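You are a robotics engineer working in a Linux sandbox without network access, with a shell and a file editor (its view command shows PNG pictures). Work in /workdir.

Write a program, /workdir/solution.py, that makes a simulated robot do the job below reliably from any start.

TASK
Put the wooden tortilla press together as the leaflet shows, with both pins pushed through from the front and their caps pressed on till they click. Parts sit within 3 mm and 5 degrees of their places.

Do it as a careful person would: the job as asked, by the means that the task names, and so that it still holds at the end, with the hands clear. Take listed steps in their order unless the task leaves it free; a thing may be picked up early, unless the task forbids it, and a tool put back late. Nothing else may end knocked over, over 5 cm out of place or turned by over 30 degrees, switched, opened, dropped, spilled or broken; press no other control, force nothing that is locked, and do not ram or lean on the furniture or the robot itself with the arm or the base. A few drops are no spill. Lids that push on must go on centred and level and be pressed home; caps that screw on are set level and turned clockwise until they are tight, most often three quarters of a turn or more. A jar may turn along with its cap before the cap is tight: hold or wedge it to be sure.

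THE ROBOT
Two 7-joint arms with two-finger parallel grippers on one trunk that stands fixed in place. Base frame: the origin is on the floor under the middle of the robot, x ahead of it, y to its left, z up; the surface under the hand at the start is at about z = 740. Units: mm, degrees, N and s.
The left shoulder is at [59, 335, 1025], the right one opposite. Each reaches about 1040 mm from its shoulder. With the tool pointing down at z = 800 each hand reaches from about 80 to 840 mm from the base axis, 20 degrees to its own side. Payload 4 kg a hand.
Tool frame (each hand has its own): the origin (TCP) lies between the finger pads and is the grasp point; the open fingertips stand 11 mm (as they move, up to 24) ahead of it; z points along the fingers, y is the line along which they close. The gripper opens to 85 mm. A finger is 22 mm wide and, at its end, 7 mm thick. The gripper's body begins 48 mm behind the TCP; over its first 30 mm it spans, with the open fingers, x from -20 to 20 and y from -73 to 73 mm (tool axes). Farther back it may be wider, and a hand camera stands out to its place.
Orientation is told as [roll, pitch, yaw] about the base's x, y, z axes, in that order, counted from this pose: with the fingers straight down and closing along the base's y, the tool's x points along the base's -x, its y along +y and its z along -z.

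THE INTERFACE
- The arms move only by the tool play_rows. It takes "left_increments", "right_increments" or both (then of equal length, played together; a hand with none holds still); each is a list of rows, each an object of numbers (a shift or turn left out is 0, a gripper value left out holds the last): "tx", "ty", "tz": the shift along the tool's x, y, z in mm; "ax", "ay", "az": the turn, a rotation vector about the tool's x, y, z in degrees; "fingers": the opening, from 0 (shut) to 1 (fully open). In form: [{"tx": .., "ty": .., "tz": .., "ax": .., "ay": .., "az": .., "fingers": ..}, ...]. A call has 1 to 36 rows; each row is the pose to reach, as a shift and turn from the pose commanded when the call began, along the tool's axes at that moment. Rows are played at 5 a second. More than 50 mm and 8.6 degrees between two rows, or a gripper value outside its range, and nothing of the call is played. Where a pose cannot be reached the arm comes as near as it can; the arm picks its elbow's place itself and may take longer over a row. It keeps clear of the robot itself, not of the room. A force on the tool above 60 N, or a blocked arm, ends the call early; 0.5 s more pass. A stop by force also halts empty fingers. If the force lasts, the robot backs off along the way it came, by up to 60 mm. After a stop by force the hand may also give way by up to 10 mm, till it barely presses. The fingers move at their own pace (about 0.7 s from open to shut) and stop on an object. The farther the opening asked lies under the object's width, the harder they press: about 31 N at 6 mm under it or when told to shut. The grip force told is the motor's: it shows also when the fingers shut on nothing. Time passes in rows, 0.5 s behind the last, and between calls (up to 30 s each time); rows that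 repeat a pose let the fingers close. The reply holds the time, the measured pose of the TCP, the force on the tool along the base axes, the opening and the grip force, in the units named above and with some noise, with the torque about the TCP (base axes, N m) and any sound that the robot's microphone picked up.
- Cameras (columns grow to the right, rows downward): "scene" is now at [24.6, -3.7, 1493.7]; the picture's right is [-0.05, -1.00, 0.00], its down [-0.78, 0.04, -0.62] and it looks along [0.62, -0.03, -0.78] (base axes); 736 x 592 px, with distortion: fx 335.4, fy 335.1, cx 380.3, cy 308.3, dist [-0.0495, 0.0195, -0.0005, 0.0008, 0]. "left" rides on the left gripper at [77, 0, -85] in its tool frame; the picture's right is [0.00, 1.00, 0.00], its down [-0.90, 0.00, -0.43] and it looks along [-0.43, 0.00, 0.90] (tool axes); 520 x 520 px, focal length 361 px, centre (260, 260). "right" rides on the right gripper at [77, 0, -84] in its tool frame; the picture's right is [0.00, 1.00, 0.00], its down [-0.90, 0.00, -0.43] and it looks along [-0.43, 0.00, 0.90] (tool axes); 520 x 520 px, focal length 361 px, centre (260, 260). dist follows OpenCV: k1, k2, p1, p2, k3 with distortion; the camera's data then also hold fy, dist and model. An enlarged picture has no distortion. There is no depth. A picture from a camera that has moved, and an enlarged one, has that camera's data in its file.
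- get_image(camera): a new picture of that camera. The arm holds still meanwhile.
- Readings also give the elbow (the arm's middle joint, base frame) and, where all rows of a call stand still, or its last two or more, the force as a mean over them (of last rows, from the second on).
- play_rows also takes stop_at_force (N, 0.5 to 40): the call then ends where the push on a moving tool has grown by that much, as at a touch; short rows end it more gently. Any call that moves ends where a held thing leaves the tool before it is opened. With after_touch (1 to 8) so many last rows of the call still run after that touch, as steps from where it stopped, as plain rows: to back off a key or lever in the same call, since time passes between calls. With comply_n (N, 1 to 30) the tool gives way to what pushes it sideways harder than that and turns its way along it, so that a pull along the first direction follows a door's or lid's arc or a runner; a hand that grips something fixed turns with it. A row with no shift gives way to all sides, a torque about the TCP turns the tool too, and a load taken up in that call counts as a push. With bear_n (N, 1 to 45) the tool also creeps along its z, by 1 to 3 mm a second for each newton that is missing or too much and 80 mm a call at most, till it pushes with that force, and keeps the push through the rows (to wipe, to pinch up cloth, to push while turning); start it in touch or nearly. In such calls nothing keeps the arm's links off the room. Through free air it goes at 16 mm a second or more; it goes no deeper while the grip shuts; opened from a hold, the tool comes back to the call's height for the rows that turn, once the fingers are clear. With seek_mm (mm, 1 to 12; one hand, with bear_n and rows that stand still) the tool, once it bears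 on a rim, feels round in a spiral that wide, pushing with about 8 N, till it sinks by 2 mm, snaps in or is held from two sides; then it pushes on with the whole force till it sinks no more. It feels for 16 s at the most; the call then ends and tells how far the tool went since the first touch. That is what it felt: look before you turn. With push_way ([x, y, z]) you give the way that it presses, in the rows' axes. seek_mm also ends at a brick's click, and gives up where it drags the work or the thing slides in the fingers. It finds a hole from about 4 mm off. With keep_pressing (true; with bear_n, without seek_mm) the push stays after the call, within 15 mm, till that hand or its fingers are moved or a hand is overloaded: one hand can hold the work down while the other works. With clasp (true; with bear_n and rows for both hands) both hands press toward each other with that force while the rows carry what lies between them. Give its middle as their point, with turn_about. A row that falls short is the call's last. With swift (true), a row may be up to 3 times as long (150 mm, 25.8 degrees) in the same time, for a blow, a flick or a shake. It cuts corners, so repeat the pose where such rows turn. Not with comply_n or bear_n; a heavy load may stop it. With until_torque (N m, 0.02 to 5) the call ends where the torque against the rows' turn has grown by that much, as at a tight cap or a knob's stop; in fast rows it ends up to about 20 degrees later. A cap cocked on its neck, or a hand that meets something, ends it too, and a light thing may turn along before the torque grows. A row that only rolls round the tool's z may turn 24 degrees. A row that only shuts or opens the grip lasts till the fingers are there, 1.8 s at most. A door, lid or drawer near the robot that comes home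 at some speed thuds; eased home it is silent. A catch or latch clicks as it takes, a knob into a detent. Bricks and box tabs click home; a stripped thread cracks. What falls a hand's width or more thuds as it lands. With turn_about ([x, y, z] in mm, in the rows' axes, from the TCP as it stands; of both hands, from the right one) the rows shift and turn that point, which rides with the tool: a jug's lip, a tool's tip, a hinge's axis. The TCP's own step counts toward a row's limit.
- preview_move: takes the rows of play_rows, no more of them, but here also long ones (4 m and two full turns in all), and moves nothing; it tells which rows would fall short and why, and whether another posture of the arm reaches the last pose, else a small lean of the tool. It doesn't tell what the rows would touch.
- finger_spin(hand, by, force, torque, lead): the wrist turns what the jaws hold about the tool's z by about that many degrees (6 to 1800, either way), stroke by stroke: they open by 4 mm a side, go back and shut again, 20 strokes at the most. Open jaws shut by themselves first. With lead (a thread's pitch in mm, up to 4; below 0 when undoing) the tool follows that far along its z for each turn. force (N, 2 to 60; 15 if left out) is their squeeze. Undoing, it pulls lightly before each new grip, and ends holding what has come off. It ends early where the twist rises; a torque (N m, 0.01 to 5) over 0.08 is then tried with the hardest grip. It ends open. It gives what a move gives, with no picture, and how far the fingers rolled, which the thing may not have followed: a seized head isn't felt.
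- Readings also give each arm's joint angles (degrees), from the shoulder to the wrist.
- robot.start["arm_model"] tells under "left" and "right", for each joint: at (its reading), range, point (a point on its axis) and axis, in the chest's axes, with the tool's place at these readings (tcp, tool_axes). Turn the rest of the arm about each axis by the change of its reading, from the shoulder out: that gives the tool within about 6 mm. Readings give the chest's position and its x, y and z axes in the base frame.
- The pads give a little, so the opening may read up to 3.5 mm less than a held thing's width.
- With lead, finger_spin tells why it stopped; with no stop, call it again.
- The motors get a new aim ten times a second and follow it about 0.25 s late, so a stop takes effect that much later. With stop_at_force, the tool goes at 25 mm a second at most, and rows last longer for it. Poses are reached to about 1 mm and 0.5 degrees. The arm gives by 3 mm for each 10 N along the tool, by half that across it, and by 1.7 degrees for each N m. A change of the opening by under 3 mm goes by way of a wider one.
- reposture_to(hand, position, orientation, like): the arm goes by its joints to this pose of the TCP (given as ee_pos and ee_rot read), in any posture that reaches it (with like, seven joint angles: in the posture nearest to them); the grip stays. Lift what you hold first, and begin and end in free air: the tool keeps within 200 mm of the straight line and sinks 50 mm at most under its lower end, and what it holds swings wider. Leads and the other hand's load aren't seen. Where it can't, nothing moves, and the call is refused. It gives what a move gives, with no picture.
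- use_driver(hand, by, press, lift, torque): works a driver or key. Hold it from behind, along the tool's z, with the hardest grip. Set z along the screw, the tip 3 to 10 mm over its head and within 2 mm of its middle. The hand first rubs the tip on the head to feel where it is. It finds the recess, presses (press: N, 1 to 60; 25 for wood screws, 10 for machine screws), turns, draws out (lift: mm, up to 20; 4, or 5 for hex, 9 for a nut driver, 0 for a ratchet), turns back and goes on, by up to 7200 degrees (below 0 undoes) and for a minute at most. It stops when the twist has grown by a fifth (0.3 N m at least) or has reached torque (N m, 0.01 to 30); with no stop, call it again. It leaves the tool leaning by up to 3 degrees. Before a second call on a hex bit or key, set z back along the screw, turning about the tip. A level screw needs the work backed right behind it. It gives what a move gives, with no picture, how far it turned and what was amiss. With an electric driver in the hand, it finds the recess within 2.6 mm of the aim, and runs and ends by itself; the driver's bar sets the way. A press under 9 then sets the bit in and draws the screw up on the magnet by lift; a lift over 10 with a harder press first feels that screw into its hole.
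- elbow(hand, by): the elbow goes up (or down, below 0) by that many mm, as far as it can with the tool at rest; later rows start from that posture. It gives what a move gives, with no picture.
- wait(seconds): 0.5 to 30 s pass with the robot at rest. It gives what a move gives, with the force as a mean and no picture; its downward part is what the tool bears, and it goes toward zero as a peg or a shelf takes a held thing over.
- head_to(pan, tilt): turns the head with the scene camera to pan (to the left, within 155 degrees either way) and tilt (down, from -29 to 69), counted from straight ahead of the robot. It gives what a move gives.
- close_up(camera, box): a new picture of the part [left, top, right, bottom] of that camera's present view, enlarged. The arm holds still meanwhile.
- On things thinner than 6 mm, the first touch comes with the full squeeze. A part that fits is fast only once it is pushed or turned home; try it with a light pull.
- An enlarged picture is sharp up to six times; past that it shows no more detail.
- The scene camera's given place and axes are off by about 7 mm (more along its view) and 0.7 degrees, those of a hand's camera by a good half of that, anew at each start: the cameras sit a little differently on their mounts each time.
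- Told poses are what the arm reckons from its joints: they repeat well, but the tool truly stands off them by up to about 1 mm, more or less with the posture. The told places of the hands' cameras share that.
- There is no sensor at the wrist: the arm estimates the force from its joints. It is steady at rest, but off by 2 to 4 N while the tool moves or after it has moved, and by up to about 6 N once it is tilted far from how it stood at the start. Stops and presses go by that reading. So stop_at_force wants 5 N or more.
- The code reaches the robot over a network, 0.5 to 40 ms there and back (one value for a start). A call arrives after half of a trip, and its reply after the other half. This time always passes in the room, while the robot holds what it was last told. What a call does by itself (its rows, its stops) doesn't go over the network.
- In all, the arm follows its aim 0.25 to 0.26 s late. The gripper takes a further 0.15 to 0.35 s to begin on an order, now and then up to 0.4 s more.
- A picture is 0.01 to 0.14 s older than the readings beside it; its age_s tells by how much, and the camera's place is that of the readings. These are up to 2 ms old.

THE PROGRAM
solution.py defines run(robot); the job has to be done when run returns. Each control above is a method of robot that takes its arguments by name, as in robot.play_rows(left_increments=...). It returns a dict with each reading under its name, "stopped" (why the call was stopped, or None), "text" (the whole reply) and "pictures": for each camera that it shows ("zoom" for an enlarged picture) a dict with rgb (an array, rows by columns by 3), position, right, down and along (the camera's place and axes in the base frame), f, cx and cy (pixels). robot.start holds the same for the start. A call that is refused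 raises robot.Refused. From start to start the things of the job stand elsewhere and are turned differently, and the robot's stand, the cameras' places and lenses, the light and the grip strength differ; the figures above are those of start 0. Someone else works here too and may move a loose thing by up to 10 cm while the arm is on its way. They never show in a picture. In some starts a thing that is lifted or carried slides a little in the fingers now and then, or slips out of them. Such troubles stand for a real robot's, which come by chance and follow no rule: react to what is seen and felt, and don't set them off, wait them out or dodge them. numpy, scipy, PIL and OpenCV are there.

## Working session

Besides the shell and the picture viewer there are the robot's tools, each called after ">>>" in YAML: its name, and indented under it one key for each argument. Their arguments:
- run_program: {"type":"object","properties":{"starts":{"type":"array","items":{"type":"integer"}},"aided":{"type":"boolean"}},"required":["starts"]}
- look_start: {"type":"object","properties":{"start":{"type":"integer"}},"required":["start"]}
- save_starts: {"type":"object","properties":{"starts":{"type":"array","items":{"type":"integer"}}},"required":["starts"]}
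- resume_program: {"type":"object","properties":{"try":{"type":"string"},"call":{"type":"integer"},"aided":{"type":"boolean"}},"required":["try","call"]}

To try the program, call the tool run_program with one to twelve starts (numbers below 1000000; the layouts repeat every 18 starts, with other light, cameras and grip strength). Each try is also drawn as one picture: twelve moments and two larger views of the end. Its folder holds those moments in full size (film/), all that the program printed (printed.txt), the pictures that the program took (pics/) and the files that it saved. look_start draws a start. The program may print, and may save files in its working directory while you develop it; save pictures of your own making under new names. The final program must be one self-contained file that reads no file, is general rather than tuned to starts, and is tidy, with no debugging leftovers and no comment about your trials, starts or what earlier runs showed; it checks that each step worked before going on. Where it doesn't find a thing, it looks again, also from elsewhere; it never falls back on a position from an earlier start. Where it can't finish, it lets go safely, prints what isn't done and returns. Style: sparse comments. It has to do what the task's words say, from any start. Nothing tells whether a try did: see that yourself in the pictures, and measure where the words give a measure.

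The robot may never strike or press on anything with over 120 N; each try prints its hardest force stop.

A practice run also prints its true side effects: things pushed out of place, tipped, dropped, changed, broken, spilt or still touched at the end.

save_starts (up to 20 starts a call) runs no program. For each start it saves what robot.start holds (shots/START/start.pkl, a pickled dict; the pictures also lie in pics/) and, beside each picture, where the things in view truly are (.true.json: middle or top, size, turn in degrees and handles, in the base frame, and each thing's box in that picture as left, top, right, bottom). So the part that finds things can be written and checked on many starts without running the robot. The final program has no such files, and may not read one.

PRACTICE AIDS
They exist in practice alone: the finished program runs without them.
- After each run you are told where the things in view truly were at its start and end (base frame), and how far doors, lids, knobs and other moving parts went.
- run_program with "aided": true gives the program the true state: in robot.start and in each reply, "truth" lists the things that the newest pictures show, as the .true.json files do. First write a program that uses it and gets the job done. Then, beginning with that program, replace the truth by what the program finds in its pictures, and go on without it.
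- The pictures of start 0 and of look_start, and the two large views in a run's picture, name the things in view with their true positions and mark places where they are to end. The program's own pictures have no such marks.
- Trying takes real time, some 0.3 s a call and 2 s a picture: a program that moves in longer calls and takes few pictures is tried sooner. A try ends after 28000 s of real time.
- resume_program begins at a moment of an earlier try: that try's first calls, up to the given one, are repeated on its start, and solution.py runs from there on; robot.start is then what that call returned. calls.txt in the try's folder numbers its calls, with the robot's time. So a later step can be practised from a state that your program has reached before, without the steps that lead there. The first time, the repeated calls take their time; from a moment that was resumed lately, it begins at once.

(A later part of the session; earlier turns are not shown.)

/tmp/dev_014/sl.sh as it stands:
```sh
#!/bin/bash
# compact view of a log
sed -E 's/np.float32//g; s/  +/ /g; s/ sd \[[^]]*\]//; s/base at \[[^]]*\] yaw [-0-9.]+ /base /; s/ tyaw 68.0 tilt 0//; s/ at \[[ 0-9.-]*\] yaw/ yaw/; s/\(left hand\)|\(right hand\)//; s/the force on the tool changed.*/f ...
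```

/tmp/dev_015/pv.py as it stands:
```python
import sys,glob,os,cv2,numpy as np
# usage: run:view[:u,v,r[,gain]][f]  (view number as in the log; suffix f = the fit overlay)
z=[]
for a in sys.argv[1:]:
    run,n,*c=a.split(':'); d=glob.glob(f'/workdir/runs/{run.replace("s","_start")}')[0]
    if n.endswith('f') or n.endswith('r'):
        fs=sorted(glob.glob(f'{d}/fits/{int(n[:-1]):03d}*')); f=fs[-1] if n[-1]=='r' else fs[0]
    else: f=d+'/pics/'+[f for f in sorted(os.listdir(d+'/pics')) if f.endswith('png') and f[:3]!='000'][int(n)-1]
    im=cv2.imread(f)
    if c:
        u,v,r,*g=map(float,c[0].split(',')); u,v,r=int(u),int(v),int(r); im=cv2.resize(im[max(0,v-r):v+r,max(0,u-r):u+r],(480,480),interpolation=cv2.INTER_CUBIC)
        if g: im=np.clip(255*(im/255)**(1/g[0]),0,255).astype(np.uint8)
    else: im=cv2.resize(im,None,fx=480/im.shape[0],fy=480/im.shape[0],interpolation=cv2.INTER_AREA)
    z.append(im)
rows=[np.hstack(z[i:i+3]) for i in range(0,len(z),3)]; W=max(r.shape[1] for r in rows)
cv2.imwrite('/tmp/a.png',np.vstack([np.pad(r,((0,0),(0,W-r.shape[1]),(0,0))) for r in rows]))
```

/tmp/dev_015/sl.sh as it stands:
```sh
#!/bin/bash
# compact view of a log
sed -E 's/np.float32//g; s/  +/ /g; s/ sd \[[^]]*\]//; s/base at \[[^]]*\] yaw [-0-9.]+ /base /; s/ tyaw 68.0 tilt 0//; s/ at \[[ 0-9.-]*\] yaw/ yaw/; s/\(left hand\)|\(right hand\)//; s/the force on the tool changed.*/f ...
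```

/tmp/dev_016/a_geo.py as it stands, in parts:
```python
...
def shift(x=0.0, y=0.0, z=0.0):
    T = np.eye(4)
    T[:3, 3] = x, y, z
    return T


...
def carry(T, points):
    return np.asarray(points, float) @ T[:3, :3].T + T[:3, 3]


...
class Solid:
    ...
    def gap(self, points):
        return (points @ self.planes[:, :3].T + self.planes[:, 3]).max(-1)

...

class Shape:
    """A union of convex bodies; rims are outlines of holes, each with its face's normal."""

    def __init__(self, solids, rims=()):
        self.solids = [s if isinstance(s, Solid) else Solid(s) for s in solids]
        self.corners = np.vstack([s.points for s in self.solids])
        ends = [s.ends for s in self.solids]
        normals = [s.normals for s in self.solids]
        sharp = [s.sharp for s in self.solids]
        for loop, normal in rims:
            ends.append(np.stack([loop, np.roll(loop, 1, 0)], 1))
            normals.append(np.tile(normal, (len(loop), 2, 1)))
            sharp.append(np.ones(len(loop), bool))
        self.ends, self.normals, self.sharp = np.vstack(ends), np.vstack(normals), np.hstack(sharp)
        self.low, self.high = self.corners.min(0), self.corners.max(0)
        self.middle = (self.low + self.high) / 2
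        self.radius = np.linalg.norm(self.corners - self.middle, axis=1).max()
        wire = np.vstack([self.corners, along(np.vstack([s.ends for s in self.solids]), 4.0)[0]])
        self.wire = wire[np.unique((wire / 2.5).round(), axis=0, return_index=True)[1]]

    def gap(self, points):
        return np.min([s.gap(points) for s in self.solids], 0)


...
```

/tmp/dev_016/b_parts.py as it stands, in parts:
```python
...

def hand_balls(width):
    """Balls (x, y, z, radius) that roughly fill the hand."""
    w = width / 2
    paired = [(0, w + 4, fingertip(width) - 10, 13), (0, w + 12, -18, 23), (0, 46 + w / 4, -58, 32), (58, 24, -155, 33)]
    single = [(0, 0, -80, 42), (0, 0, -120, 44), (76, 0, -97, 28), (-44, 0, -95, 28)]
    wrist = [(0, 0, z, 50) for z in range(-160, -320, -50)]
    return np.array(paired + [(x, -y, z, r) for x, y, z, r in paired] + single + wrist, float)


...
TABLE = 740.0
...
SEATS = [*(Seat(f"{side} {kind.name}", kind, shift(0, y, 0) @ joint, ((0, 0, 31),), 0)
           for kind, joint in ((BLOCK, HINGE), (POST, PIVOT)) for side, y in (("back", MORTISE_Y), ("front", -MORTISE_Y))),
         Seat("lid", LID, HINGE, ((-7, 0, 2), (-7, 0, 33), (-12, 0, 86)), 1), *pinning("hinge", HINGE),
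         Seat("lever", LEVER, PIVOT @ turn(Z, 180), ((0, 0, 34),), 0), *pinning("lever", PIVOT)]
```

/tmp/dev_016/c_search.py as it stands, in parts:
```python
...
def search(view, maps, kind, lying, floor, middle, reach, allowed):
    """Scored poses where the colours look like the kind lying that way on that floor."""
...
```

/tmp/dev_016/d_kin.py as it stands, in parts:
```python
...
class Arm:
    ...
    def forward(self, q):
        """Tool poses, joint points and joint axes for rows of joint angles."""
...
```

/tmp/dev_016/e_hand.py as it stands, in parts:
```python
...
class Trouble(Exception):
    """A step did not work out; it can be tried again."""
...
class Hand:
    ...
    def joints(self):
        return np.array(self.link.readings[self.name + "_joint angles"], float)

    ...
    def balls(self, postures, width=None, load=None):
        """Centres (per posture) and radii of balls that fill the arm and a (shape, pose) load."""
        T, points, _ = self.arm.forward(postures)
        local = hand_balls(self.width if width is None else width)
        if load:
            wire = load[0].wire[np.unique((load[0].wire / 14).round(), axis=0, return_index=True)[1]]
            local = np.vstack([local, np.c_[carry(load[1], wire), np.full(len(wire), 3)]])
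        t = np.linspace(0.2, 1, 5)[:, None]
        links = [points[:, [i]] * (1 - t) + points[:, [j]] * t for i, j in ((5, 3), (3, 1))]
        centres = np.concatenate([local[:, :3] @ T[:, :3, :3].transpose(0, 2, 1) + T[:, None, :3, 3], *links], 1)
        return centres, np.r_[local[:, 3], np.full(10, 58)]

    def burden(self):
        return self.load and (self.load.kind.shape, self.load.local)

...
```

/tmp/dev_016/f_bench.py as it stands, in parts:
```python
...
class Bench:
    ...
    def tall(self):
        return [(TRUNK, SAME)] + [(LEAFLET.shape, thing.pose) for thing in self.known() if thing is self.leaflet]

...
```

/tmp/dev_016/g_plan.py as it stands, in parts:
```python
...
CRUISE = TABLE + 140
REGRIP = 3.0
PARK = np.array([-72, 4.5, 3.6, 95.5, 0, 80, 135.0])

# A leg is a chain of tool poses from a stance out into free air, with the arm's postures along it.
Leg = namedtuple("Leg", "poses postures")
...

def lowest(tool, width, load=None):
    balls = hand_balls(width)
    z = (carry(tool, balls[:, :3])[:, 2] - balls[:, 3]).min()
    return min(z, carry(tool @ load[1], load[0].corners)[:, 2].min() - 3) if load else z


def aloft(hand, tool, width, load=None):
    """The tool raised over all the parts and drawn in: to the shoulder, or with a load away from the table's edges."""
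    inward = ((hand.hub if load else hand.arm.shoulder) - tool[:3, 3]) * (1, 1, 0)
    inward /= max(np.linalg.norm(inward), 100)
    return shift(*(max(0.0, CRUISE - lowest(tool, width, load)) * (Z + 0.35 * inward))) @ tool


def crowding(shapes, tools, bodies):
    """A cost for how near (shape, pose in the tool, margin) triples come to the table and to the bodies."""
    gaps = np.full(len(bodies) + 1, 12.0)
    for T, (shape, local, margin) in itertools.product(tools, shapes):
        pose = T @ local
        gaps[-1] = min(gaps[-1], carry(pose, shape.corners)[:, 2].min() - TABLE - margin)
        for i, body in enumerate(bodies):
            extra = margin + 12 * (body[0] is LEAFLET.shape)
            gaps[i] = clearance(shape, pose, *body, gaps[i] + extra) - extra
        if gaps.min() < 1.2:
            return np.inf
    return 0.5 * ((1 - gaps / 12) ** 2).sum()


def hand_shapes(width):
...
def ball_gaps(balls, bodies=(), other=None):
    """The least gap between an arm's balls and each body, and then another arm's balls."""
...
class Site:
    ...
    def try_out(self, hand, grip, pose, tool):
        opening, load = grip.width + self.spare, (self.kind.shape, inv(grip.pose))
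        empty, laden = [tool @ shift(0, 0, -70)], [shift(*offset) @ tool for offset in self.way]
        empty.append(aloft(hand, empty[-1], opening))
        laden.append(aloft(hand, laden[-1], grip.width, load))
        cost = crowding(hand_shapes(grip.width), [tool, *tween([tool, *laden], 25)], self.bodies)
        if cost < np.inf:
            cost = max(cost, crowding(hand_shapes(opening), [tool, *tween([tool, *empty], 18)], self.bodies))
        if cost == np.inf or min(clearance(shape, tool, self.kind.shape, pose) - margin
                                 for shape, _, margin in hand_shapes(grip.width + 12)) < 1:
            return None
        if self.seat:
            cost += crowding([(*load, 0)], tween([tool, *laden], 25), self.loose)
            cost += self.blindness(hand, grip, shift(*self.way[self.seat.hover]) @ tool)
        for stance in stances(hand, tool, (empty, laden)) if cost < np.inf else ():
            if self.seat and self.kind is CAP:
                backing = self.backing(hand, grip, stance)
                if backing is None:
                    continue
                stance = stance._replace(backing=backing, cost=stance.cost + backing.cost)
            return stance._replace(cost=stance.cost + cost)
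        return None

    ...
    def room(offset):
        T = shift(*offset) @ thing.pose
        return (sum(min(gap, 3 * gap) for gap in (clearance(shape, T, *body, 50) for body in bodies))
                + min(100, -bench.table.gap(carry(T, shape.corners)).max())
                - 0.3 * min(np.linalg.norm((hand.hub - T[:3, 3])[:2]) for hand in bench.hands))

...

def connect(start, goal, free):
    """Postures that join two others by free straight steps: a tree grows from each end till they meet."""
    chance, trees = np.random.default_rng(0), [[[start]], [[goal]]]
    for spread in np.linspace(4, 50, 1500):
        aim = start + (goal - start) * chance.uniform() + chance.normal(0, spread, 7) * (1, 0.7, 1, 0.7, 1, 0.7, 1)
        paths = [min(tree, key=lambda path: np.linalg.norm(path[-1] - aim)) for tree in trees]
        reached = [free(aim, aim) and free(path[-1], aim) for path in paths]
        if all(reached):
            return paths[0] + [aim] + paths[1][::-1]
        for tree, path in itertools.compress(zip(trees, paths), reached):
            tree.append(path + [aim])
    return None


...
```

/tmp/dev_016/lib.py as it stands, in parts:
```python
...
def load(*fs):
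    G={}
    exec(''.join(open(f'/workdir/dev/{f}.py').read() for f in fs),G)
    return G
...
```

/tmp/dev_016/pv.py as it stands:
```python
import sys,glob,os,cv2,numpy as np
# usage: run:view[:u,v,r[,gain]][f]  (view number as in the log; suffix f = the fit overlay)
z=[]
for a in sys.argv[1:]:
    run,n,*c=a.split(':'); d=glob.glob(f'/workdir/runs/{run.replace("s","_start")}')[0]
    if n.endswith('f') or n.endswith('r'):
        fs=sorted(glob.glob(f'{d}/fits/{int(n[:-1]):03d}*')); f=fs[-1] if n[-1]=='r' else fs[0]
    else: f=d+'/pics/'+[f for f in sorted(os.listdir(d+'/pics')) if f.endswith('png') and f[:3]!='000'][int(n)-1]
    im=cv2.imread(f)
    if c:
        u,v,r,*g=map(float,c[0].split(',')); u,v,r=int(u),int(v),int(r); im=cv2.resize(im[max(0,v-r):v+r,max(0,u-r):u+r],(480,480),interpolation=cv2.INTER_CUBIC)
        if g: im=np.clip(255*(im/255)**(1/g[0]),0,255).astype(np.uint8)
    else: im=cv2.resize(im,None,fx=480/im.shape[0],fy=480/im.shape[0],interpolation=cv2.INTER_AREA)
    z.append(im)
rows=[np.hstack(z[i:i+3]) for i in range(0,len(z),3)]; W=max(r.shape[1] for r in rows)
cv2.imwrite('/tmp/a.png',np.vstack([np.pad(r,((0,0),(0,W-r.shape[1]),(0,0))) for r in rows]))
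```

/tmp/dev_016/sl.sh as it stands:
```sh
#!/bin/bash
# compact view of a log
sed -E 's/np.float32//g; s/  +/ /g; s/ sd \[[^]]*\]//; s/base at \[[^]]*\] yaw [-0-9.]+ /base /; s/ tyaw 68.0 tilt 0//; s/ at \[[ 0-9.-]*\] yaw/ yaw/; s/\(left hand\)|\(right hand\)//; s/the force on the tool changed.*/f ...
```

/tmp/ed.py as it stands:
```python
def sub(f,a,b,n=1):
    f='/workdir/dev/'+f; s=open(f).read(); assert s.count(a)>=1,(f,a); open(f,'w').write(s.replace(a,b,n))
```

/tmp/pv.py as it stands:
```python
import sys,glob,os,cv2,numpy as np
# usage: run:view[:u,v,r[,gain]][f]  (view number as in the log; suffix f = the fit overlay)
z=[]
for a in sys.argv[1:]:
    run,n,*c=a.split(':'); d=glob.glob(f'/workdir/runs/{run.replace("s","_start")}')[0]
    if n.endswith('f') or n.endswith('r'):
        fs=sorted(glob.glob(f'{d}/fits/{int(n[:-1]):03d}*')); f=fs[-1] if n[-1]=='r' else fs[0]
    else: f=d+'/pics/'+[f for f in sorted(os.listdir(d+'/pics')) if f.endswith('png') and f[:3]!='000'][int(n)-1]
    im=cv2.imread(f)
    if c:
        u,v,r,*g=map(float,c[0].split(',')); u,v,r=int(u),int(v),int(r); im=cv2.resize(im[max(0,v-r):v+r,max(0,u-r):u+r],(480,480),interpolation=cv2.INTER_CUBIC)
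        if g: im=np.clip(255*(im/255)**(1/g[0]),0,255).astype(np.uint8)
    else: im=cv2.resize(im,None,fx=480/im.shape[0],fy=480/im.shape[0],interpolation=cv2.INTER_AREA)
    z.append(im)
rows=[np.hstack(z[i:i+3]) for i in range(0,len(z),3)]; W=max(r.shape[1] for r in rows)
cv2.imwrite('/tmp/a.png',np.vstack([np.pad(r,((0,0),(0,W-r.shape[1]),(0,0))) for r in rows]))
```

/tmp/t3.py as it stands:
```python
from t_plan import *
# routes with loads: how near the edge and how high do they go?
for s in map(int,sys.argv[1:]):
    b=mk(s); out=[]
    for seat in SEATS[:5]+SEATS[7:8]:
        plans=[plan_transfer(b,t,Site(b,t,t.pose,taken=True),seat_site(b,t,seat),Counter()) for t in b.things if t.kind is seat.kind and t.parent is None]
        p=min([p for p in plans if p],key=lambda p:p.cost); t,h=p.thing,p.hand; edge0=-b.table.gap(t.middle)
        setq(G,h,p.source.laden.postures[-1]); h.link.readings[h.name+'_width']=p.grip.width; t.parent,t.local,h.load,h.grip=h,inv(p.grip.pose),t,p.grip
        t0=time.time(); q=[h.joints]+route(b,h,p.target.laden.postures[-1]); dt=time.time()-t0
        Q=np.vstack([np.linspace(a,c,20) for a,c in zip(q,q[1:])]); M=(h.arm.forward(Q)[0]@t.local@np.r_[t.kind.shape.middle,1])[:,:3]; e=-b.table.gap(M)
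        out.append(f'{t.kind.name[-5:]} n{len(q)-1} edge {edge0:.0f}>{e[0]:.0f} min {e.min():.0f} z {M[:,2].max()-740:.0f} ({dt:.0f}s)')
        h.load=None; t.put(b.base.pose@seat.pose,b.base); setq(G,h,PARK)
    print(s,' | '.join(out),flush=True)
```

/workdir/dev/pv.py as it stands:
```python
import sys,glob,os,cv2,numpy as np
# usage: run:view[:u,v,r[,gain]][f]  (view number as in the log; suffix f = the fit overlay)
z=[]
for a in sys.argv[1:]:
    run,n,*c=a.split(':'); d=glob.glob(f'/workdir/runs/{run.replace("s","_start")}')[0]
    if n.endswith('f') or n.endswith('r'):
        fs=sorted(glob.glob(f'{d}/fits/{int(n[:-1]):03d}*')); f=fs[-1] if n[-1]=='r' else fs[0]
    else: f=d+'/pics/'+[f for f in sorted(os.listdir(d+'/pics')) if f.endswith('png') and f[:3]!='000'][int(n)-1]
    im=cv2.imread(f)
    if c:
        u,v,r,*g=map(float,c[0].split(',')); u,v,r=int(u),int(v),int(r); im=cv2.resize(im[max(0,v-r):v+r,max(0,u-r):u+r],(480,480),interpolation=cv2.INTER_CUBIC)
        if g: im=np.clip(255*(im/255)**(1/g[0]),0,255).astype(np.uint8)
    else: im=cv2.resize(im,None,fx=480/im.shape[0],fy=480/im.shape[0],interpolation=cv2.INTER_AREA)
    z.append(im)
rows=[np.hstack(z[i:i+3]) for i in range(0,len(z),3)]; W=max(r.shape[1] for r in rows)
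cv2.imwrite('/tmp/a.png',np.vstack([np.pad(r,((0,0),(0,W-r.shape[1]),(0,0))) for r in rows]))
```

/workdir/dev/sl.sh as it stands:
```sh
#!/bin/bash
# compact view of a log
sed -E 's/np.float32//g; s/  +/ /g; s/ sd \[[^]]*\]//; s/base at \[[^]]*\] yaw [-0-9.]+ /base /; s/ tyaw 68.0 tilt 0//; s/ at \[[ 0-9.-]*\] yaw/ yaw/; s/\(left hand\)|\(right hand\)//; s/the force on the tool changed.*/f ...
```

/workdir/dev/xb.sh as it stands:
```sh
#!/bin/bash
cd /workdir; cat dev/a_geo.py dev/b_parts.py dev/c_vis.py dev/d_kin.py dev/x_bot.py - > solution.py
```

View /tmp/a.png

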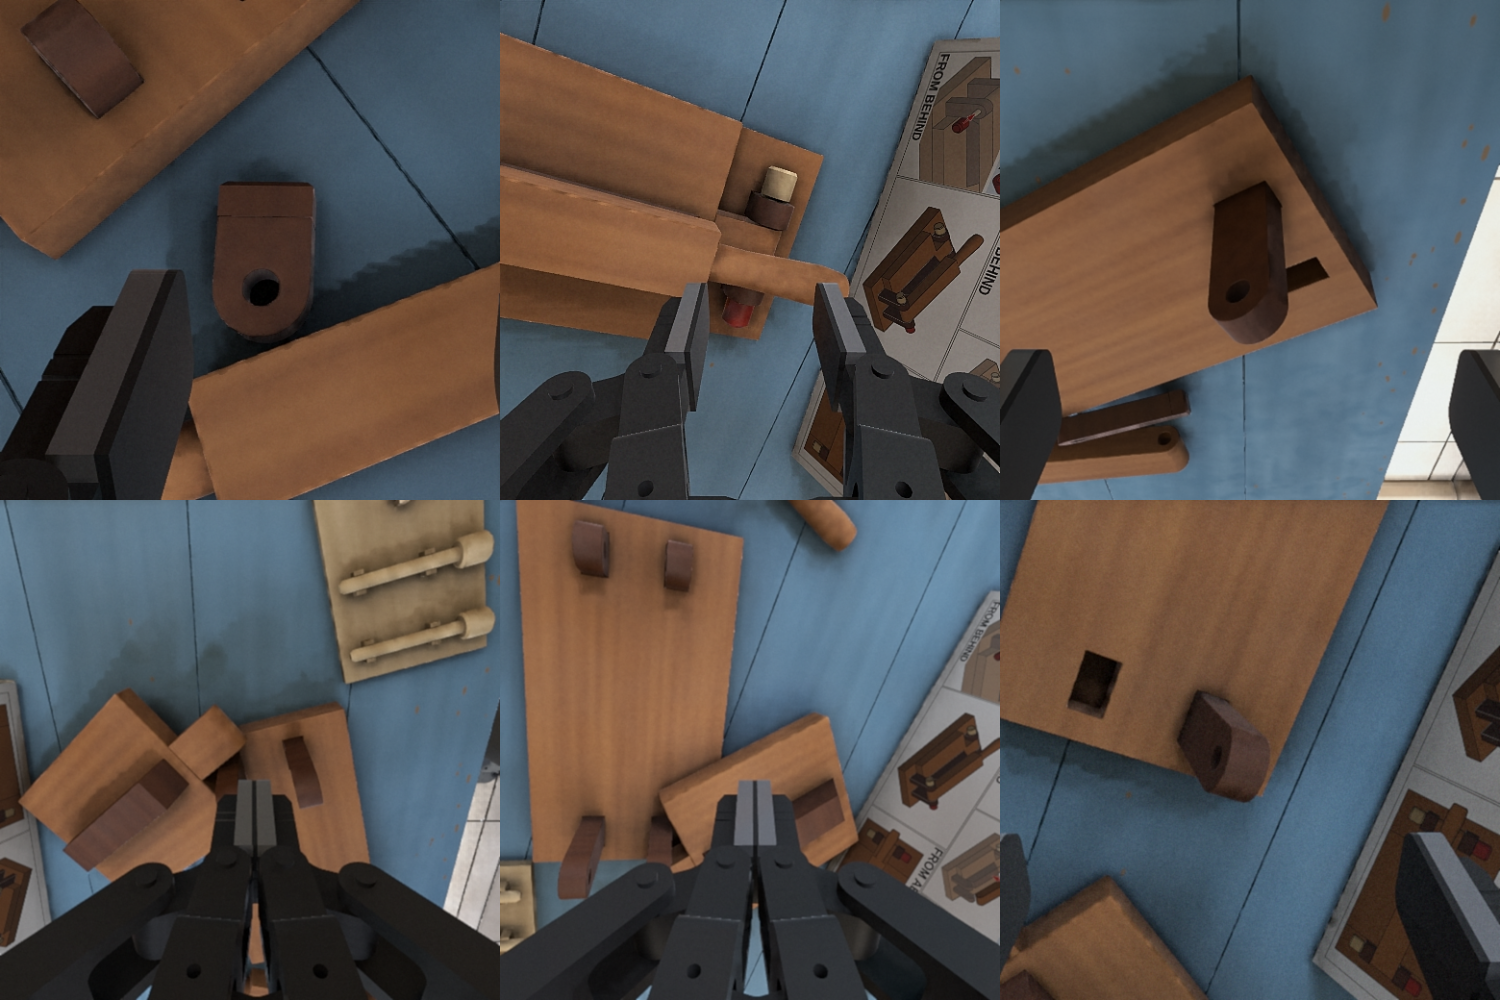

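```bash
cd /workdir/runs; /workdir/dev/sl.sh 016_start111/log.txt | awk '/\[65 t/{f=1} /\[133 t/{f=0} f' | grep -v "base dx" | cut -c1-175; /workdir/dev/sl.sh 016_start111/log.txt | tail -8 | cut -c1-200
```

```text
[65 t136] TROUBLE the hinge block slipped out of the fingers
[67 t140] === ADVANCE front hinge block real 267 cpu 27
[68 t140] seek hinge block [0.36, 0.35, 0.33, 0.3, 0.29, 0.28, 0.27, 0.26, 0.26, 0.25, 0.24, 0.21] None
[71 t140] seek hinge block [0.64, 0.63, 0.62, 0.59, 0.57, 0.56, 0.56, 0.54, 0.54, 0.49, 0.47, 0.46, 0.44] 0.97
[71 t140] fit ['scene30', 'scene31', 'scene32'] q 0.97 [0.97 0.97 0 ] hinge block yaw 53.8 dx [-0.9 1.4 0 0 0 -1.3] sh 0.97/130 ERR [-0.9 0.9 -0.1] tyaw 54.0 tilt 90
[73 t161] seek hinge block [0.56, 0.53, 0.51, 0.48, 0.45, 0.44, 0.42, 0.39, 0.37, 0.37, 0.36, 0.36, 0.33] 0.99
[73 t161] fit ['left33'] q 0.99 [0.99] hinge block yaw 53.6 dx [ 0.1 0.7 0 0 0 4. ] sh 0.99/133 ERR [-0.7 0.1 -0.1] tyaw 54.0 tilt 90
[77 t176] fit ['left35'] q 0.90 [0.9] lever yaw -6.2 dx [-0.1 0.8 0.3 0 0 -0.4] sh 0.90/142 ERR [0. 0.2 0.2] tyaw 174.0 tilt 0
[81 t186] INJECT drop lever [435.75 217.06 896.74]
[82 t188] ! play_rows None ['heard: thud']
[83 t190] TROUBLE the lever slipped out of the fingers
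[85 t193] === ADVANCE front hinge block real 361 cpu 48
[85 t193] PLAN front hinge block left 10.45 tilts 0.01 0.0 grip [ 0 17.17 -14. ] [0. 0 1.] via
[89 t209] seek hinge block [0.56, 0.52, 0.46, 0.46, 0.42, 0.4, 0.39, 0.37, 0.36, 0.36, 0.34, 0.34, 0.34] 0.96
[89 t209] fit ['left38'] q 0.96 [0.96] hinge block yaw 53.9 dx [-1.4 0 0.1 0 0 -1.3] sh 0.96/104 ERR [-0.6 0.2 0 ] tyaw 54.0 tilt 90
[99 t237] === ADVANCE front hinge block real 429 cpu 57
[99 t237] PLAN front hinge block left 6.26 tilts 44.9 45.0 grip [0 17.45 3.45] [ 0 -0.71 0.71] via
[104 t244] fit rejected ['left40'] q 0.74 [0.74] hinge block yaw 143.8 dx [ 0.6 0.8 0 0. 0 0.2] sh 0.74/136 ERR [ 0.9 1.3 -0.1] tyaw 144.0 tilt 90
[104 t244] seek hinge block [0.19, 0.15, 0.11] None
[104 t244] things changed
[104 t244] === ADVANCE front hinge block real 445 cpu 61
[106 t251] seek hinge block [0.65, 0.64, 0.54, 0.53, 0.47, 0.44, 0.42, 0.42, 0.41, 0.4, 0.4, 0.39, 0.43, 0.41] 0.96
[106 t251] fit ['scene41'] q 0.96 [0.96] hinge block yaw 143.7 dx [-0.5 -0.2 0 0 0 0.1] sh 0.96/69 ERR [-0.2 0.3 -0.4] tyaw 144.0 tilt 90
[106 t251] PLAN front hinge block left 6.26 tilts 44.9 45.0 grip [0 17.45 3.45] [ 0 -0.71 0.71] via
[109 t258] seek hinge block [0.23, 0.19, 0.14, 0.13] None
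[109 t258] things changed
[109 t258] === ADVANCE front hinge block real 468 cpu 67
[111 t264] seek hinge block [0.65, 0.65, 0.54, 0.54, 0.48, 0.44, 0.43, 0.42, 0.42, 0.41, 0.4, 0.39, 0.43, 0.43] 0.96
[111 t264] fit ['scene44'] q 0.96 [0.96] hinge block yaw 143.7 dx [0 0 0 0 0 0.] sh 0.96/69 ERR [-0.2 0.3 -0.4] tyaw 144.0 tilt 90
[111 t264] PLAN front hinge block left 6.26 tilts 44.9 45.0 grip [0 17.45 3.45] [ 0 -0.71 0.71] via
[114 t271] seek hinge block [0.24, 0.2, 0.15, 0.12, 0.12] None
[114 t271] things changed
[114 t271] === ADVANCE front hinge block real 490 cpu 73
[116 t277] seek hinge block [0.64, 0.64, 0.54, 0.53, 0.47, 0.43, 0.42, 0.41, 0.41, 0.39, 0.39, 0.39, 0.43, 0.41] 0.96
[116 t277] fit ['scene47'] q 0.96 [0.96] hinge block yaw 143.7 dx [ 0 0.1 0 0 0 0 ] sh 0.96/69 ERR [-0.2 0.4 -0.4] tyaw 144.0 tilt 90
[116 t277] PLAN front hinge block left 6.26 tilts 44.9 45.0 grip [0 17.45 3.45] [ 0 -0.71 0.71] via
[119 t284] seek hinge block [0.2, 0.15, 0.11] None
[119 t284] things changed
[119 t284] === ADVANCE front hinge block real 513 cpu 79
[121 t290] seek hinge block [0.64, 0.63, 0.54, 0.53, 0.47, 0.44, 0.42, 0.41, 0.41, 0.4, 0.4, 0.38, 0.42, 0.45] 0.96
[121 t290] fit ['scene50'] q 0.96 [0.96] hinge block yaw 143.6 dx [ 0.1 0 0 0 0 -0.1] sh 0.96/69 ERR [-0.1 0.4 -0.4] tyaw 144.0 tilt 90
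[121 t290] PLAN front hinge block left 6.26 tilts 44.9 45.0 grip [0 17.45 3.45] [ 0 -0.71 0.71] via
[124 t298] seek hinge block [0.25, 0.2, 0.15, 0.13, 0.14, 0.11] 0.98
[124 t298] fit ['left52'] q 0.98 [0.98] hinge block yaw 98.6 dx [ 1.4 0.1 0 0 0 -0.3] sh 0.98/60 ERR [ 0.4 0.3 -0.6] tyaw 99.0 tilt 0
[124 t298] things changed
[124 t298] === ADVANCE front hinge block real 543 cpu 87
[127 t306] seek hinge block [0.53, 0.52, 0.51, 0.5, 0.49, 0.48, 0.46, 0.45, 0.44, 0.43, 0.42, 0.42, 0.41, 0.41] 0.99
[127 t306] fit ['left53'] q 0.99 [0.99] hinge block yaw 98.4 dx [ 0.3 0.6 0 0 0 -0.5] sh 0.99/88 ERR [-0.6 0.8 -0.5] tyaw 99.0 tilt 0
[127 t306] DRAG hinge block None
[127 t306] TROUBLE there was no way to bring the front hinge block to its seat
[130 t313] === ADVANCE front hinge block real 564 cpu 90
[157 t374] TROUBLE there was no way to bring the front hinge block to its seat
[160 t381] === ADVANCE front hinge block real 664 cpu 106
[160 t381] PLAN front hinge block left 6.27 tilts 45.0 45.0 grip [0 17.45 3.45] [0 0.71 -0.71] via
[163 t390] seek hinge block [0.47, 0.41, 0.39, 0.36, 0.35, 0.34, 0.33, 0.31, 0.3, 0.29, 0.29, 0.28, 0.32] 1.0
[163 t390] fit ['left66'] q 1.00 [1.] hinge block yaw 143.6 dx [-1.1 0.3 0 0. 0 0.3] sh 1.00/110 ERR [ 0.4 1.5 -0.1] tyaw 144.0 tilt 90
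[165 t397] ! play_rows stopped in row 12 : force
[165 t397] TROUBLE the fingers met something on their way down
[169 t402] END real 694 cpu 111
```

```bash
cd /workdir/dev; python3 pv.py 016s111:40r 016s111:52 016s119:$(grep -o "left[0-9]*\|right[0-9]*\|scene[0-9]*" /workdir/runs/016_start119/log.txt | grep -o "[0-9]*$" | sort -n | tail -1); grep -E "INJECT drop lid" -A12 /workdir/runs/016_start119/log.txt | cut -c1-150; ls /workdir/runs/016_start119/state | sort -n | tr '\n' ' ';  ls /workdir/runs/016_start119/pics | grep png | sed -n '30,62p' | tr '\n' ' '
```

```text
[151 t366] INJECT drop lid [ 698.21 -173.22  948.75]
[153 t369] TROUBLE the lid slipped out of the fingers
[156 t374] === ADVANCE lid real 691 cpu 52
[157 t374] seek lid [0.47, 0.39, 0.37, 0.36, 0.34, 0.34, 0.34, 0.31, 0.31, 0.3, 0.26, 0.26, 0.2] None
[160 t374] seek lid [0.48, 0.39, 0.37, 0.37, 0.34, 0.32, 0.31, 0.31, 0.27, 0.27, 0.27, 0.25, 0.21] None
[163 t393] seek lid [0.45, 0.44, 0.35, 0.34, 0.31, 0.29, 0.29, 0.28, 0.27, 0.26, 0.26, 0.26, 0.41] None
[165 t405] seek lid [0.18, 0.15, 0.15, 0.15, 0.11, 0.11, 0.11, 0.1, 0.17] None
[167 t410] seek lid [] None
[169 t417] seek lid [] None
[173 t426] seek lid [] None
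[176 t435] seek lid [0.12, 0.35] None
[180 t445] seek lid [0.36, 0.33, 0.33, 0.31, 0.3, 0.27, 0.27, 0.27, 0.25, 0.25, 0.23, 0.23, 0.28] None
[182 t450] seek lid [] None
33.z 57.z 79.z 94.z 118.z 139.z 156.z 184.z 212.z 240.z 268.z 296.z 324.z 352.z 081_zoom.png 088_left.png 089_zoom.png 092_left.png 093_zoom.png 101_left.png 102_zoom.png 107_scene.png 108_left.png 119_scene.png 120_zoom.png 123_scene.png 124_zoom.png 133_left.png 134_zoom.png 137_left.png 138_zoom.png 144_left.png 145_zoom.png 149_scene.png 150_zoom.png 156_left.png 157_zoom.png 160_left.png 161_zoom.png 167_left.png 168_zoom.png 175_scene.png 176_right.png 187_scene.png 188_zoom.png 189_zoom.png 190_zoom.png 
```

View /tmp/a.png

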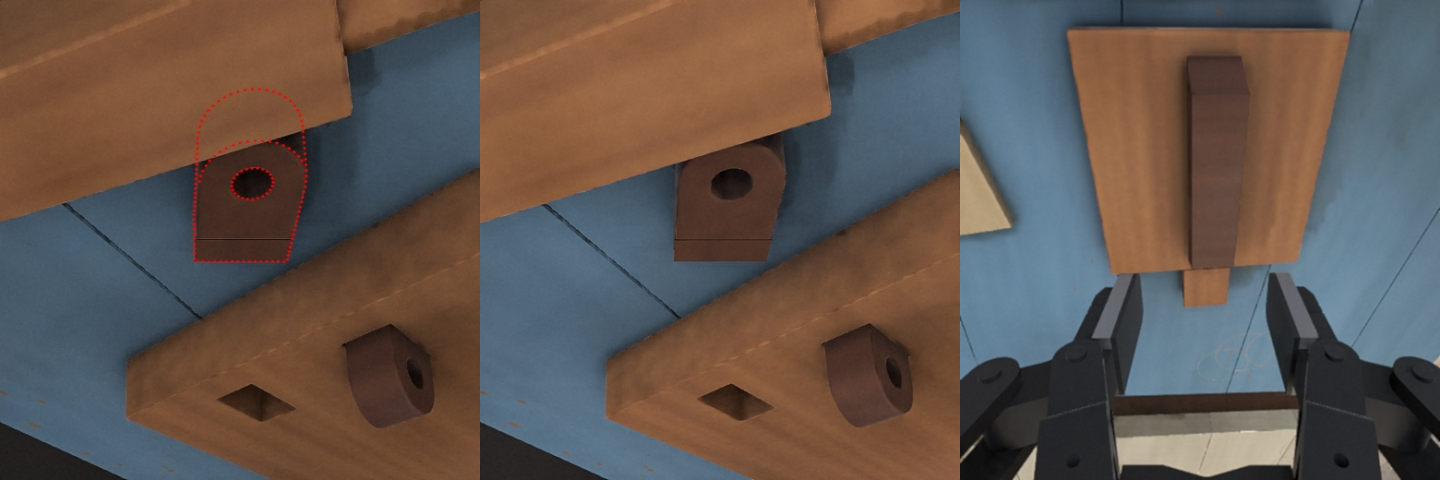

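```bash
cd /workdir/runs; python3 - <<'E'
import re,glob,numpy as np
for d in sorted(glob.glob('016_start*')):
    L=open(d+'/log.txt').read().split('\n'); out=[]
    for i,l in enumerate(L):
        if 'TROUBLE' in l and 'slipped' in l:
            k=re.search(r'the (.*) slipped',l)[1]; inj=[x for x in L[i-3:i] if 'INJECT drop' in x]
            p=np.fromstring(re.search(r'\] INJECT.*\[(.*)\]',inj[0])[1],sep=' ') if inj else None
            for x in L[i:i+14]:
                m=re.search(r'fit .*\] '+k+r' at \[(.*?)\].*?(tilt (\S+))?$',x)
                if m: q=np.fromstring(m[1],sep=' '); out.append(f"{k.split()[-1]} {'real' if p is None else '%.0f'%np.linalg.norm((q-p)[:2])} z{q[2]:.0f} t{m[3]}"); break
            else: out.append(k.split()[-1]+' ?'+('' if inj else 'real'))
    print(d[9:],' | '.join(out))
E
```

```text
108 post 9 z792 t0
109 cap 97 z751 t90
110 lever 3 z753 t0
111 block 185 z749 t90 | lever ?
112 block 156 z765 t0 | post 8 z792 t0 | lid 10 z766 t0 | pin 260 z748 t94
113 block 112 z779 t90 | post 75 z755 t90 | lid 11 z766 t0 | pin 12 z759 t95
114 post 273 z800 t0
115 
116 post ?
117 block 8 z765 t0 | block 132 z749 t90 | post 56 z749 t90 | pin 66 z748 t94
118 block 14 z765 t0 | post 90 z749 t90 | lid 11 z766 t0
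119 post 146 z749 t90 | lid ?
```

```bash
cd /workdir/runs; grep -l "reposture_to.*left the tool" */log.txt; grep -h -B1 "reposture_to.*left the tool" */log.txt | cut -c1-200; ls 015_start9; sed -n '60,66p' 015_start9/calls.txt | cut -c1-400
```

```text
015_start0/log.txt
015_start9/log.txt
[129 t251] TROUBLE the lever post slipped out of the fingers
[130 t252]    ! reposture_to stopped (left hand): the held thing left the tool; the commanded pose is now the measured one []
--
[114 t239]    refused swing right [ 31.9  53.  -57.7  64.5  66.1  64.8 124.8] [  5.3   49.35 -22.44  42.6    2.58  68.43 -23.75]
[115 t242]    ! reposture_to stopped (right hand): the held thing left the tool; the commanded pose is now the measured one ['heard: thud, thud']
calls.txt
film
film.png
fits
log.txt
pics
printed.txt
solution.py
state
60 138.4 s reposture_to
61 138.4 s get_image
62 138.5 s close_up
63 143.8 s play_rows
64 143.9 s get_image
65 143.9 s close_up
66 145.4 s play_rows
```

```bash
cd /workdir/dev; export PYTHONPATH=$PYTHONPATH:.:/tmp; python3 - <<'E'
from ed import sub
sub('a_geo.py','''        self.wire = wire[np.unique((wire / 2.5).round(), axis=0, return_index=True)[1]]
''','''        self.wire = np.vstack([thinned(wire, 2.5), *(s.middle for s in self.solids)])
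        self.sketch = thinned(wire, 14)
''')
sub('a_geo.py','''class Shape:''','''def thinned(points, spacing):
    return points[np.unique((points / spacing).round(), axis=0, return_index=True)[1]]


class Shape:''')
sub('b_parts.py','''def hand_balls(width):
    """Balls (x, y, z, radius) that roughly fill the hand."""''','''def hand_balls(width, load=None):
    """Balls (x, y, z, radius) that roughly fill the hand and trace a (shape, pose) load."""''')
sub('b_parts.py','''    return np.array(paired + [(x, -y, z, r) for x, y, z, r in paired] + single + wrist, float)''',
'''    held = [(*point, 3) for point in carry(load[1], load[0].sketch)] if load else []
    return np.array(paired + [(x, -y, z, r) for x, y, z, r in paired] + single + wrist + held, float)''')
sub('e_hand.py','''        local = hand_balls(self.width if width is None else width)
        if load:
            wire = load[0].wire[np.unique((load[0].wire / 14).round(), axis=0, return_index=True)[1]]
            local = np.vstack([local, np.c_[carry(load[1], wire), np.full(len(wire), 3)]])
''','''        local = hand_balls(self.width if width is None else width, load)
''')
s=open('g_plan.py').read()
a=s.index('def lowest('); b=s.index('def crowding(')
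s=s[:a]+'''def lowest(tool, width, load=None):
    balls = hand_balls(width, load)
    return (carry(tool, balls[:, :3])[:, 2] - balls[:, 3]).min()


def slope_to(point, tool):
    """A way up that leans towards a point."""
    inward = (point - tool[:3, 3]) * (1, 1, 0)
    return Z + 0.35 * inward / max(np.linalg.norm(inward), 100)


def aloft(hand, tool, width, load=None):
    """The tool raised over all the parts and drawn in."""
    return shift(*(max(0.0, CRUISE - lowest(tool, width, load)) * slope_to(hand.arm.shoulder, tool))) @ tool


def hoisted(hand, tool, width, load, bodies):
    """The tool raised no more than it takes to bring hand and load well clear: what falls from low stays near."""
    balls, way = hand_balls(width, load), slope_to(hand.hub, tool)
    centres, floor = carry(tool, balls[:, :3]), lowest(tool, width, load)
    height = max(0.0, TABLE + 42 - floor)
    while floor + height < CRUISE and ball_gaps((centres + height * way, balls[:, 3]), bodies).min() < 32:
        height += 10
    return shift(*(height * way)) @ tool


'''+s[b:]
s=s.replace("laden.append(aloft(hand, laden[-1], grip.width, load))","laden.append(hoisted(hand, laden[-1], grip.width, load, self.bodies))")
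a=s.index('def connect('); 
s=s[:a]+'''def connect(start, goal, free, tries):
    """Postures that join two others by free straight steps: a tree grows from each end till they meet."""
    chance, trees = np.random.default_rng(0), [[[start]], [[goal]]]
    for spread in np.geomspace(3, tries / 30, tries):
        aim = start + (goal - start) * chance.uniform() + chance.normal(0, spread, 7) * (1, 0.7, 1, 0.7, 1, 0.7, 1)
        if free(aim, aim):
            paths = [min(tree, key=lambda path: np.linalg.norm(path[-1] - aim)) for tree in trees]
            reached = [free(path[-1], aim) for path in paths]
            if all(reached):
                return paths[0] + [aim] + paths[1][::-1]
            for tree, path in itertools.compress(zip(trees, paths), reached):
                tree.append(path + [aim])
    return None


def route(bench, hand, goal):
    """Postures that lead to the goal, clear of the things, the trunk and the other arm.

    An empty hand stays over all the parts; a load is carried low and well inside the table's edges if that can be done.
    """
    start, other = hand.joints, bench.other(hand)
    theirs, bodies = other.balls(other.joints[None], load=other.burden()), bench.bodies(hand.load)

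    def gaps(postures):
        centres, radii = balls = hand.balls(postures, load=hand.burden())
        out, floor = list(ball_gaps(balls, bench.tall(), theirs) - 35), (centres[..., 2] - radii).min()
        if not hand.load:
            return np.array([*out, floor - CRUISE + 12])
        middle = (hand.arm.forward(postures)[0] @ hand.load.local @ np.r_[hand.load.kind.shape.middle, 1])[:, :3]
        near = centres[..., 2] - radii < CRUISE + 20
        around = ball_gaps((centres[near], np.broadcast_to(radii, near.shape)[near]), bodies) if near.any() else 99
        return np.array([*out, floor - TABLE - 30, *np.broadcast_to(around, len(bodies)) - 25,
                         -140 - bench.table.gap(middle).max(), -middle[:, 2].max()])

    def free(a, b):
        return hand.arm.room(b).min() > 2 and (gaps(np.linspace(a, b, int(np.abs(b - a).max() / 2.5) + 1)) >= wanted).all()

    def swings(a, b):
        path = hand.arm.forward(np.linspace(a, b, 15))[0][:, :3, 3]
        off = np.linalg.norm(path - np.linspace(path[0], path[-1], 15), axis=1).max()
        if off < (30 if hand.load else 170) and path[:, 2].min() > min(path[0, 2], path[-1, 2]) - 35:
            return [b]
        return swings(a, (a + b) / 2) + swings((a + b) / 2, b)

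    if gaps(goal[None])[len(bench.tall())] < -35:
        raise Trouble(f"the {other.name} arm is in the way")
    ends = np.minimum(0, gaps(np.array([start, goal])) - 5)
    for tries, *slack in CARRYING if hand.load else [(1500, 0, 0)]:
        wanted = ends - np.r_[np.zeros(len(ends) - 2), slack]
        if stops := [start, goal] if free(start, goal) else connect(start, goal, free, tries):
            out, at = [], 0
            while at < len(stops) - 1:
                ahead = next(i for i in range(len(stops) - 1, at, -1) if i == at + 1 or free(stops[at], stops[i]))
                out, at = out + swings(stops[at], stops[ahead]), ahead
            return out
    raise Trouble(f"the {hand.name} arm has no free way")
'''
s=s.replace('''REGRIP = 3.0
''','''REGRIP = 3.0
# Searches for a load's way: the tries, and by how much it may come nearer to the table's edge and go higher.
CARRYING = (400, 0, 15), (400, 0, 50), (700, 0, 130), (1000, 60, 200), (1500, np.inf, np.inf)
''')
open('g_plan.py','w').write(s)
s=open('/tmp/t3.py').read()
s=s.replace("SEATS[:5]+SEATS[7:8]","SEATS[:6]+SEATS[7:8]").replace("z {M[:,2].max()-740:.0f}","z {lo[0]:.0f}/{lo.mean():.0f}/{lo.max():.0f}/{lo[-1]:.0f}").replace("e=-b.table.gap(M)","e=-b.table.gap(M); lo=np.array([carry(T@t.local,t.kind.shape.corners)[:,2].min()-740 for T in h.arm.forward(Q)[0]])").replace("edge {edge0:.0f}>{e[0]:.0f} min {e.min():.0f}","e{edge0:.0f}>{e.min():.0f}").replace("t.kind.name[-5:]","t.kind.name[-3:]")
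open('/tmp/t3.py','w').write(s)
E
(python3 /tmp/t3.py 0 2 4 6 10 12 14 16 > /tmp/o0.txt 2>&1 &); python3 /tmp/t3.py 1 3 5 7 9 11 15 17; cat /tmp/o0.txt
```

```text
1 ock n1 e317>310 z 65/62/65/65 (0s) | ock n2 e72>73 z 45/60/70/65 (0s) | ost n3 e215>214 z 45/72/83/65 (0s) | ost n2 e126>128 z 45/73/88/85 (0s) | lid n3 e274>275 z 45/100/146/146 (2s) | pin n3 e149>149 z 50/97/134/86 (1s) | ver n2 e99>100 z 45/110/147/147 (0s)
3 ock n2 e289>216 z 45/59/68/65 (0s) | ock n1 e150>157 z 85/73/85/75 (0s) | ost n3 e284>250 z 65/56/65/65 (0s) | ost n3 e126>126 z 45/71/88/85 (0s) | lid n3 e267>200 z 105/136/150/146 (1s) | pin n4 e108>86 z 50/94/126/86 (2s) | ver n3 e176>168 z 45/101/147/147 (0s)
5 ock n1 e49>56 z 65/62/65/65 (0s) | ock n3 e144>145 z 55/63/84/65 (0s) | ost n2 e189>116 z 45/56/67/65 (0s) | ost n2 e318>113 z 45/61/76/65 (0s) | lid n2 e263>249 z 45/86/146/146 (0s) | pin n4 e124>124 z 50/82/89/86 (0s) | ver n3 e195>194 z 95/136/148/147 (0s)
7 ock n3 e154>155 z 45/75/106/65 (1s) | ock n3 e191>180 z 45/83/135/135 (0s) | ost n3 e113>114 z 45/56/68/65 (0s) | ost n3 e251>221 z 45/78/89/85 (0s) | lid n2 e335>251 z 45/132/187/146 (5s) | pin n3 e156>151 z 50/105/167/86 (1s) | ver n3 e35>37 z 45/99/149/147 (0s)
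9 ock n2 e179>91 z 55/58/71/45 (0s) | ock n5 e218>91 z 45/52/61/45 (0s) | ost n4 e94>95 z 45/63/77/65 (0s) | ost n4 e238>200 z 45/69/92/75 (1s) | lid n2 e292>288 z 45/62/73/65 (0s) | pin n3 e119>119 z 50/78/86/86 (0s) | ver n4 e220>91 z 65/78/92/45 (1s)
11 ock n2 e107>136 z 135/118/139/65 (0s) | ock n5 e228>142 z 45/77/112/65 (1s) | ost n2 e315>270 z 45/64/74/65 (0s) | ost n3 e170>171 z 45/72/85/85 (0s) | lid n3 e296>204 z 45/115/149/146 (1s) | pin n3 e108>85 z 60/76/91/86 (0s) | ver n3 e204>192 z 45/99/147/147 (0s)
15 ock n2 e85>86 z 45/58/65/65 (0s) | ock n1 e39>41 z 45/67/95/95 (0s) | ost n4 e48>49 z 45/64/77/65 (0s) | ost n2 e287>281 z 45/73/145/145 (0s) | lid n3 e293>218 z 45/111/146/146 (1s) | pin n2 e87>87 z 50/73/86/86 (0s) | ver n3 e218>218 z 45/105/153/147 (0s)
17 ock n2 e123>123 z 45/63/74/65 (0s) | ock n2 e262>264 z 45/63/78/65 (0s) | ost n3 e198>198 z 45/57/71/65 (0s) | ost n4 e175>177 z 45/59/84/65 (0s) | lid n2 e318>319 z 45/103/146/146 (0s) | pin n4 e95>95 z 50/104/128/86 (1s) | ver n3 e175>175 z 45/120/159/147 (0s)
0 ock n3 e97>98 z 45/67/76/65 (0s) | ock n2 e299>222 z 105/78/105/65 (0s) | ost n3 e175>151 z 65/72/79/65 (0s) | ost n3 e313>145 z 45/79/95/85 (0s) | lid n3 e244>220 z 45/118/158/146 (0s) | pin n3 e114>114 z 50/115/138/86 (1s) | ver n4 e293>215 z 45/78/147/147 (0s)
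2 ock n3 e69>70 z 45/53/65/65 (0s) | ock n1 e146>146 z 45/60/75/75 (0s) | ost n4 e299>200 z 65/66/81/65 (0s) | ost n3 e359>145 z 45/70/85/85 (0s) | lid n3 e319>184 z 45/124/146/146 (0s) | pin n4 e185>87 z 50/103/122/86 (1s) | ver n2 e314>184 z 45/96/147/147 (1s)
4 ock n4 e49>50 z 45/69/88/65 (1s) | ock n3 e147>148 z 55/67/73/65 (0s) | ost n3 e185>147 z 45/52/65/65 (0s) | ost n2 e230>189 z 45/59/70/65 (0s) | lid n3 e242>243 z 45/98/146/146 (1s) | pin n3 e137>137 z 50/82/119/86 (1s) | ver n2 e202>203 z 45/77/147/147 (0s)
6 ock n3 e117>117 z 45/53/68/65 (0s) | ock n2 e90>91 z 45/68/82/65 (0s) | ost n3 e237>158 z 45/66/78/65 (0s) | ost n3 e291>132 z 45/72/85/75 (0s) | lid n3 e322>263 z 45/104/155/146 (0s) | pin n3 e105>105 z 50/112/171/86 (2s) | ver n2 e350>252 z 45/101/147/147 (0s)
10 ock n3 e325>292 z 45/64/72/65 (0s) | ock n2 e277>253 z 145/123/145/65 (0s) | ost n3 e222>73 z 45/64/78/65 (0s) | ost n2 e277>77 z 45/76/92/75 (0s) | lid n2 e318>209 z 45/95/146/146 (0s) | pin n4 e115>115 z 50/93/127/86 (1s) | ver n4 e118>119 z 45/102/147/147 (1s)
12 ock n3 e98>99 z 45/55/81/65 (0s) | ock n3 e136>136 z 45/64/82/65 (0s) | ost n3 e249>195 z 45/55/68/65 (0s) | ost n2 e350>184 z 45/65/81/65 (0s) | lid n3 e280>282 z 45/95/146/146 (0s) | pin n3 e183>183 z 50/74/95/86 (0s) | ver n2 e273>274 z 45/109/147/147 (0s)
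14 ock n4 e158>191 z 135/83/136/65 (0s) | ock n2 e77>78 z 45/66/81/65 (0s) | ost n3 e224>133 z 45/62/81/65 (0s) | ost n2 e342>130 z 45/59/71/65 (0s) | lid n2 e266>266 z 45/81/146/146 (0s) | pin n4 e134>136 z 70/99/149/86 (1s) | ver n2 e205>205 z 45/101/147/147 (0s)
```

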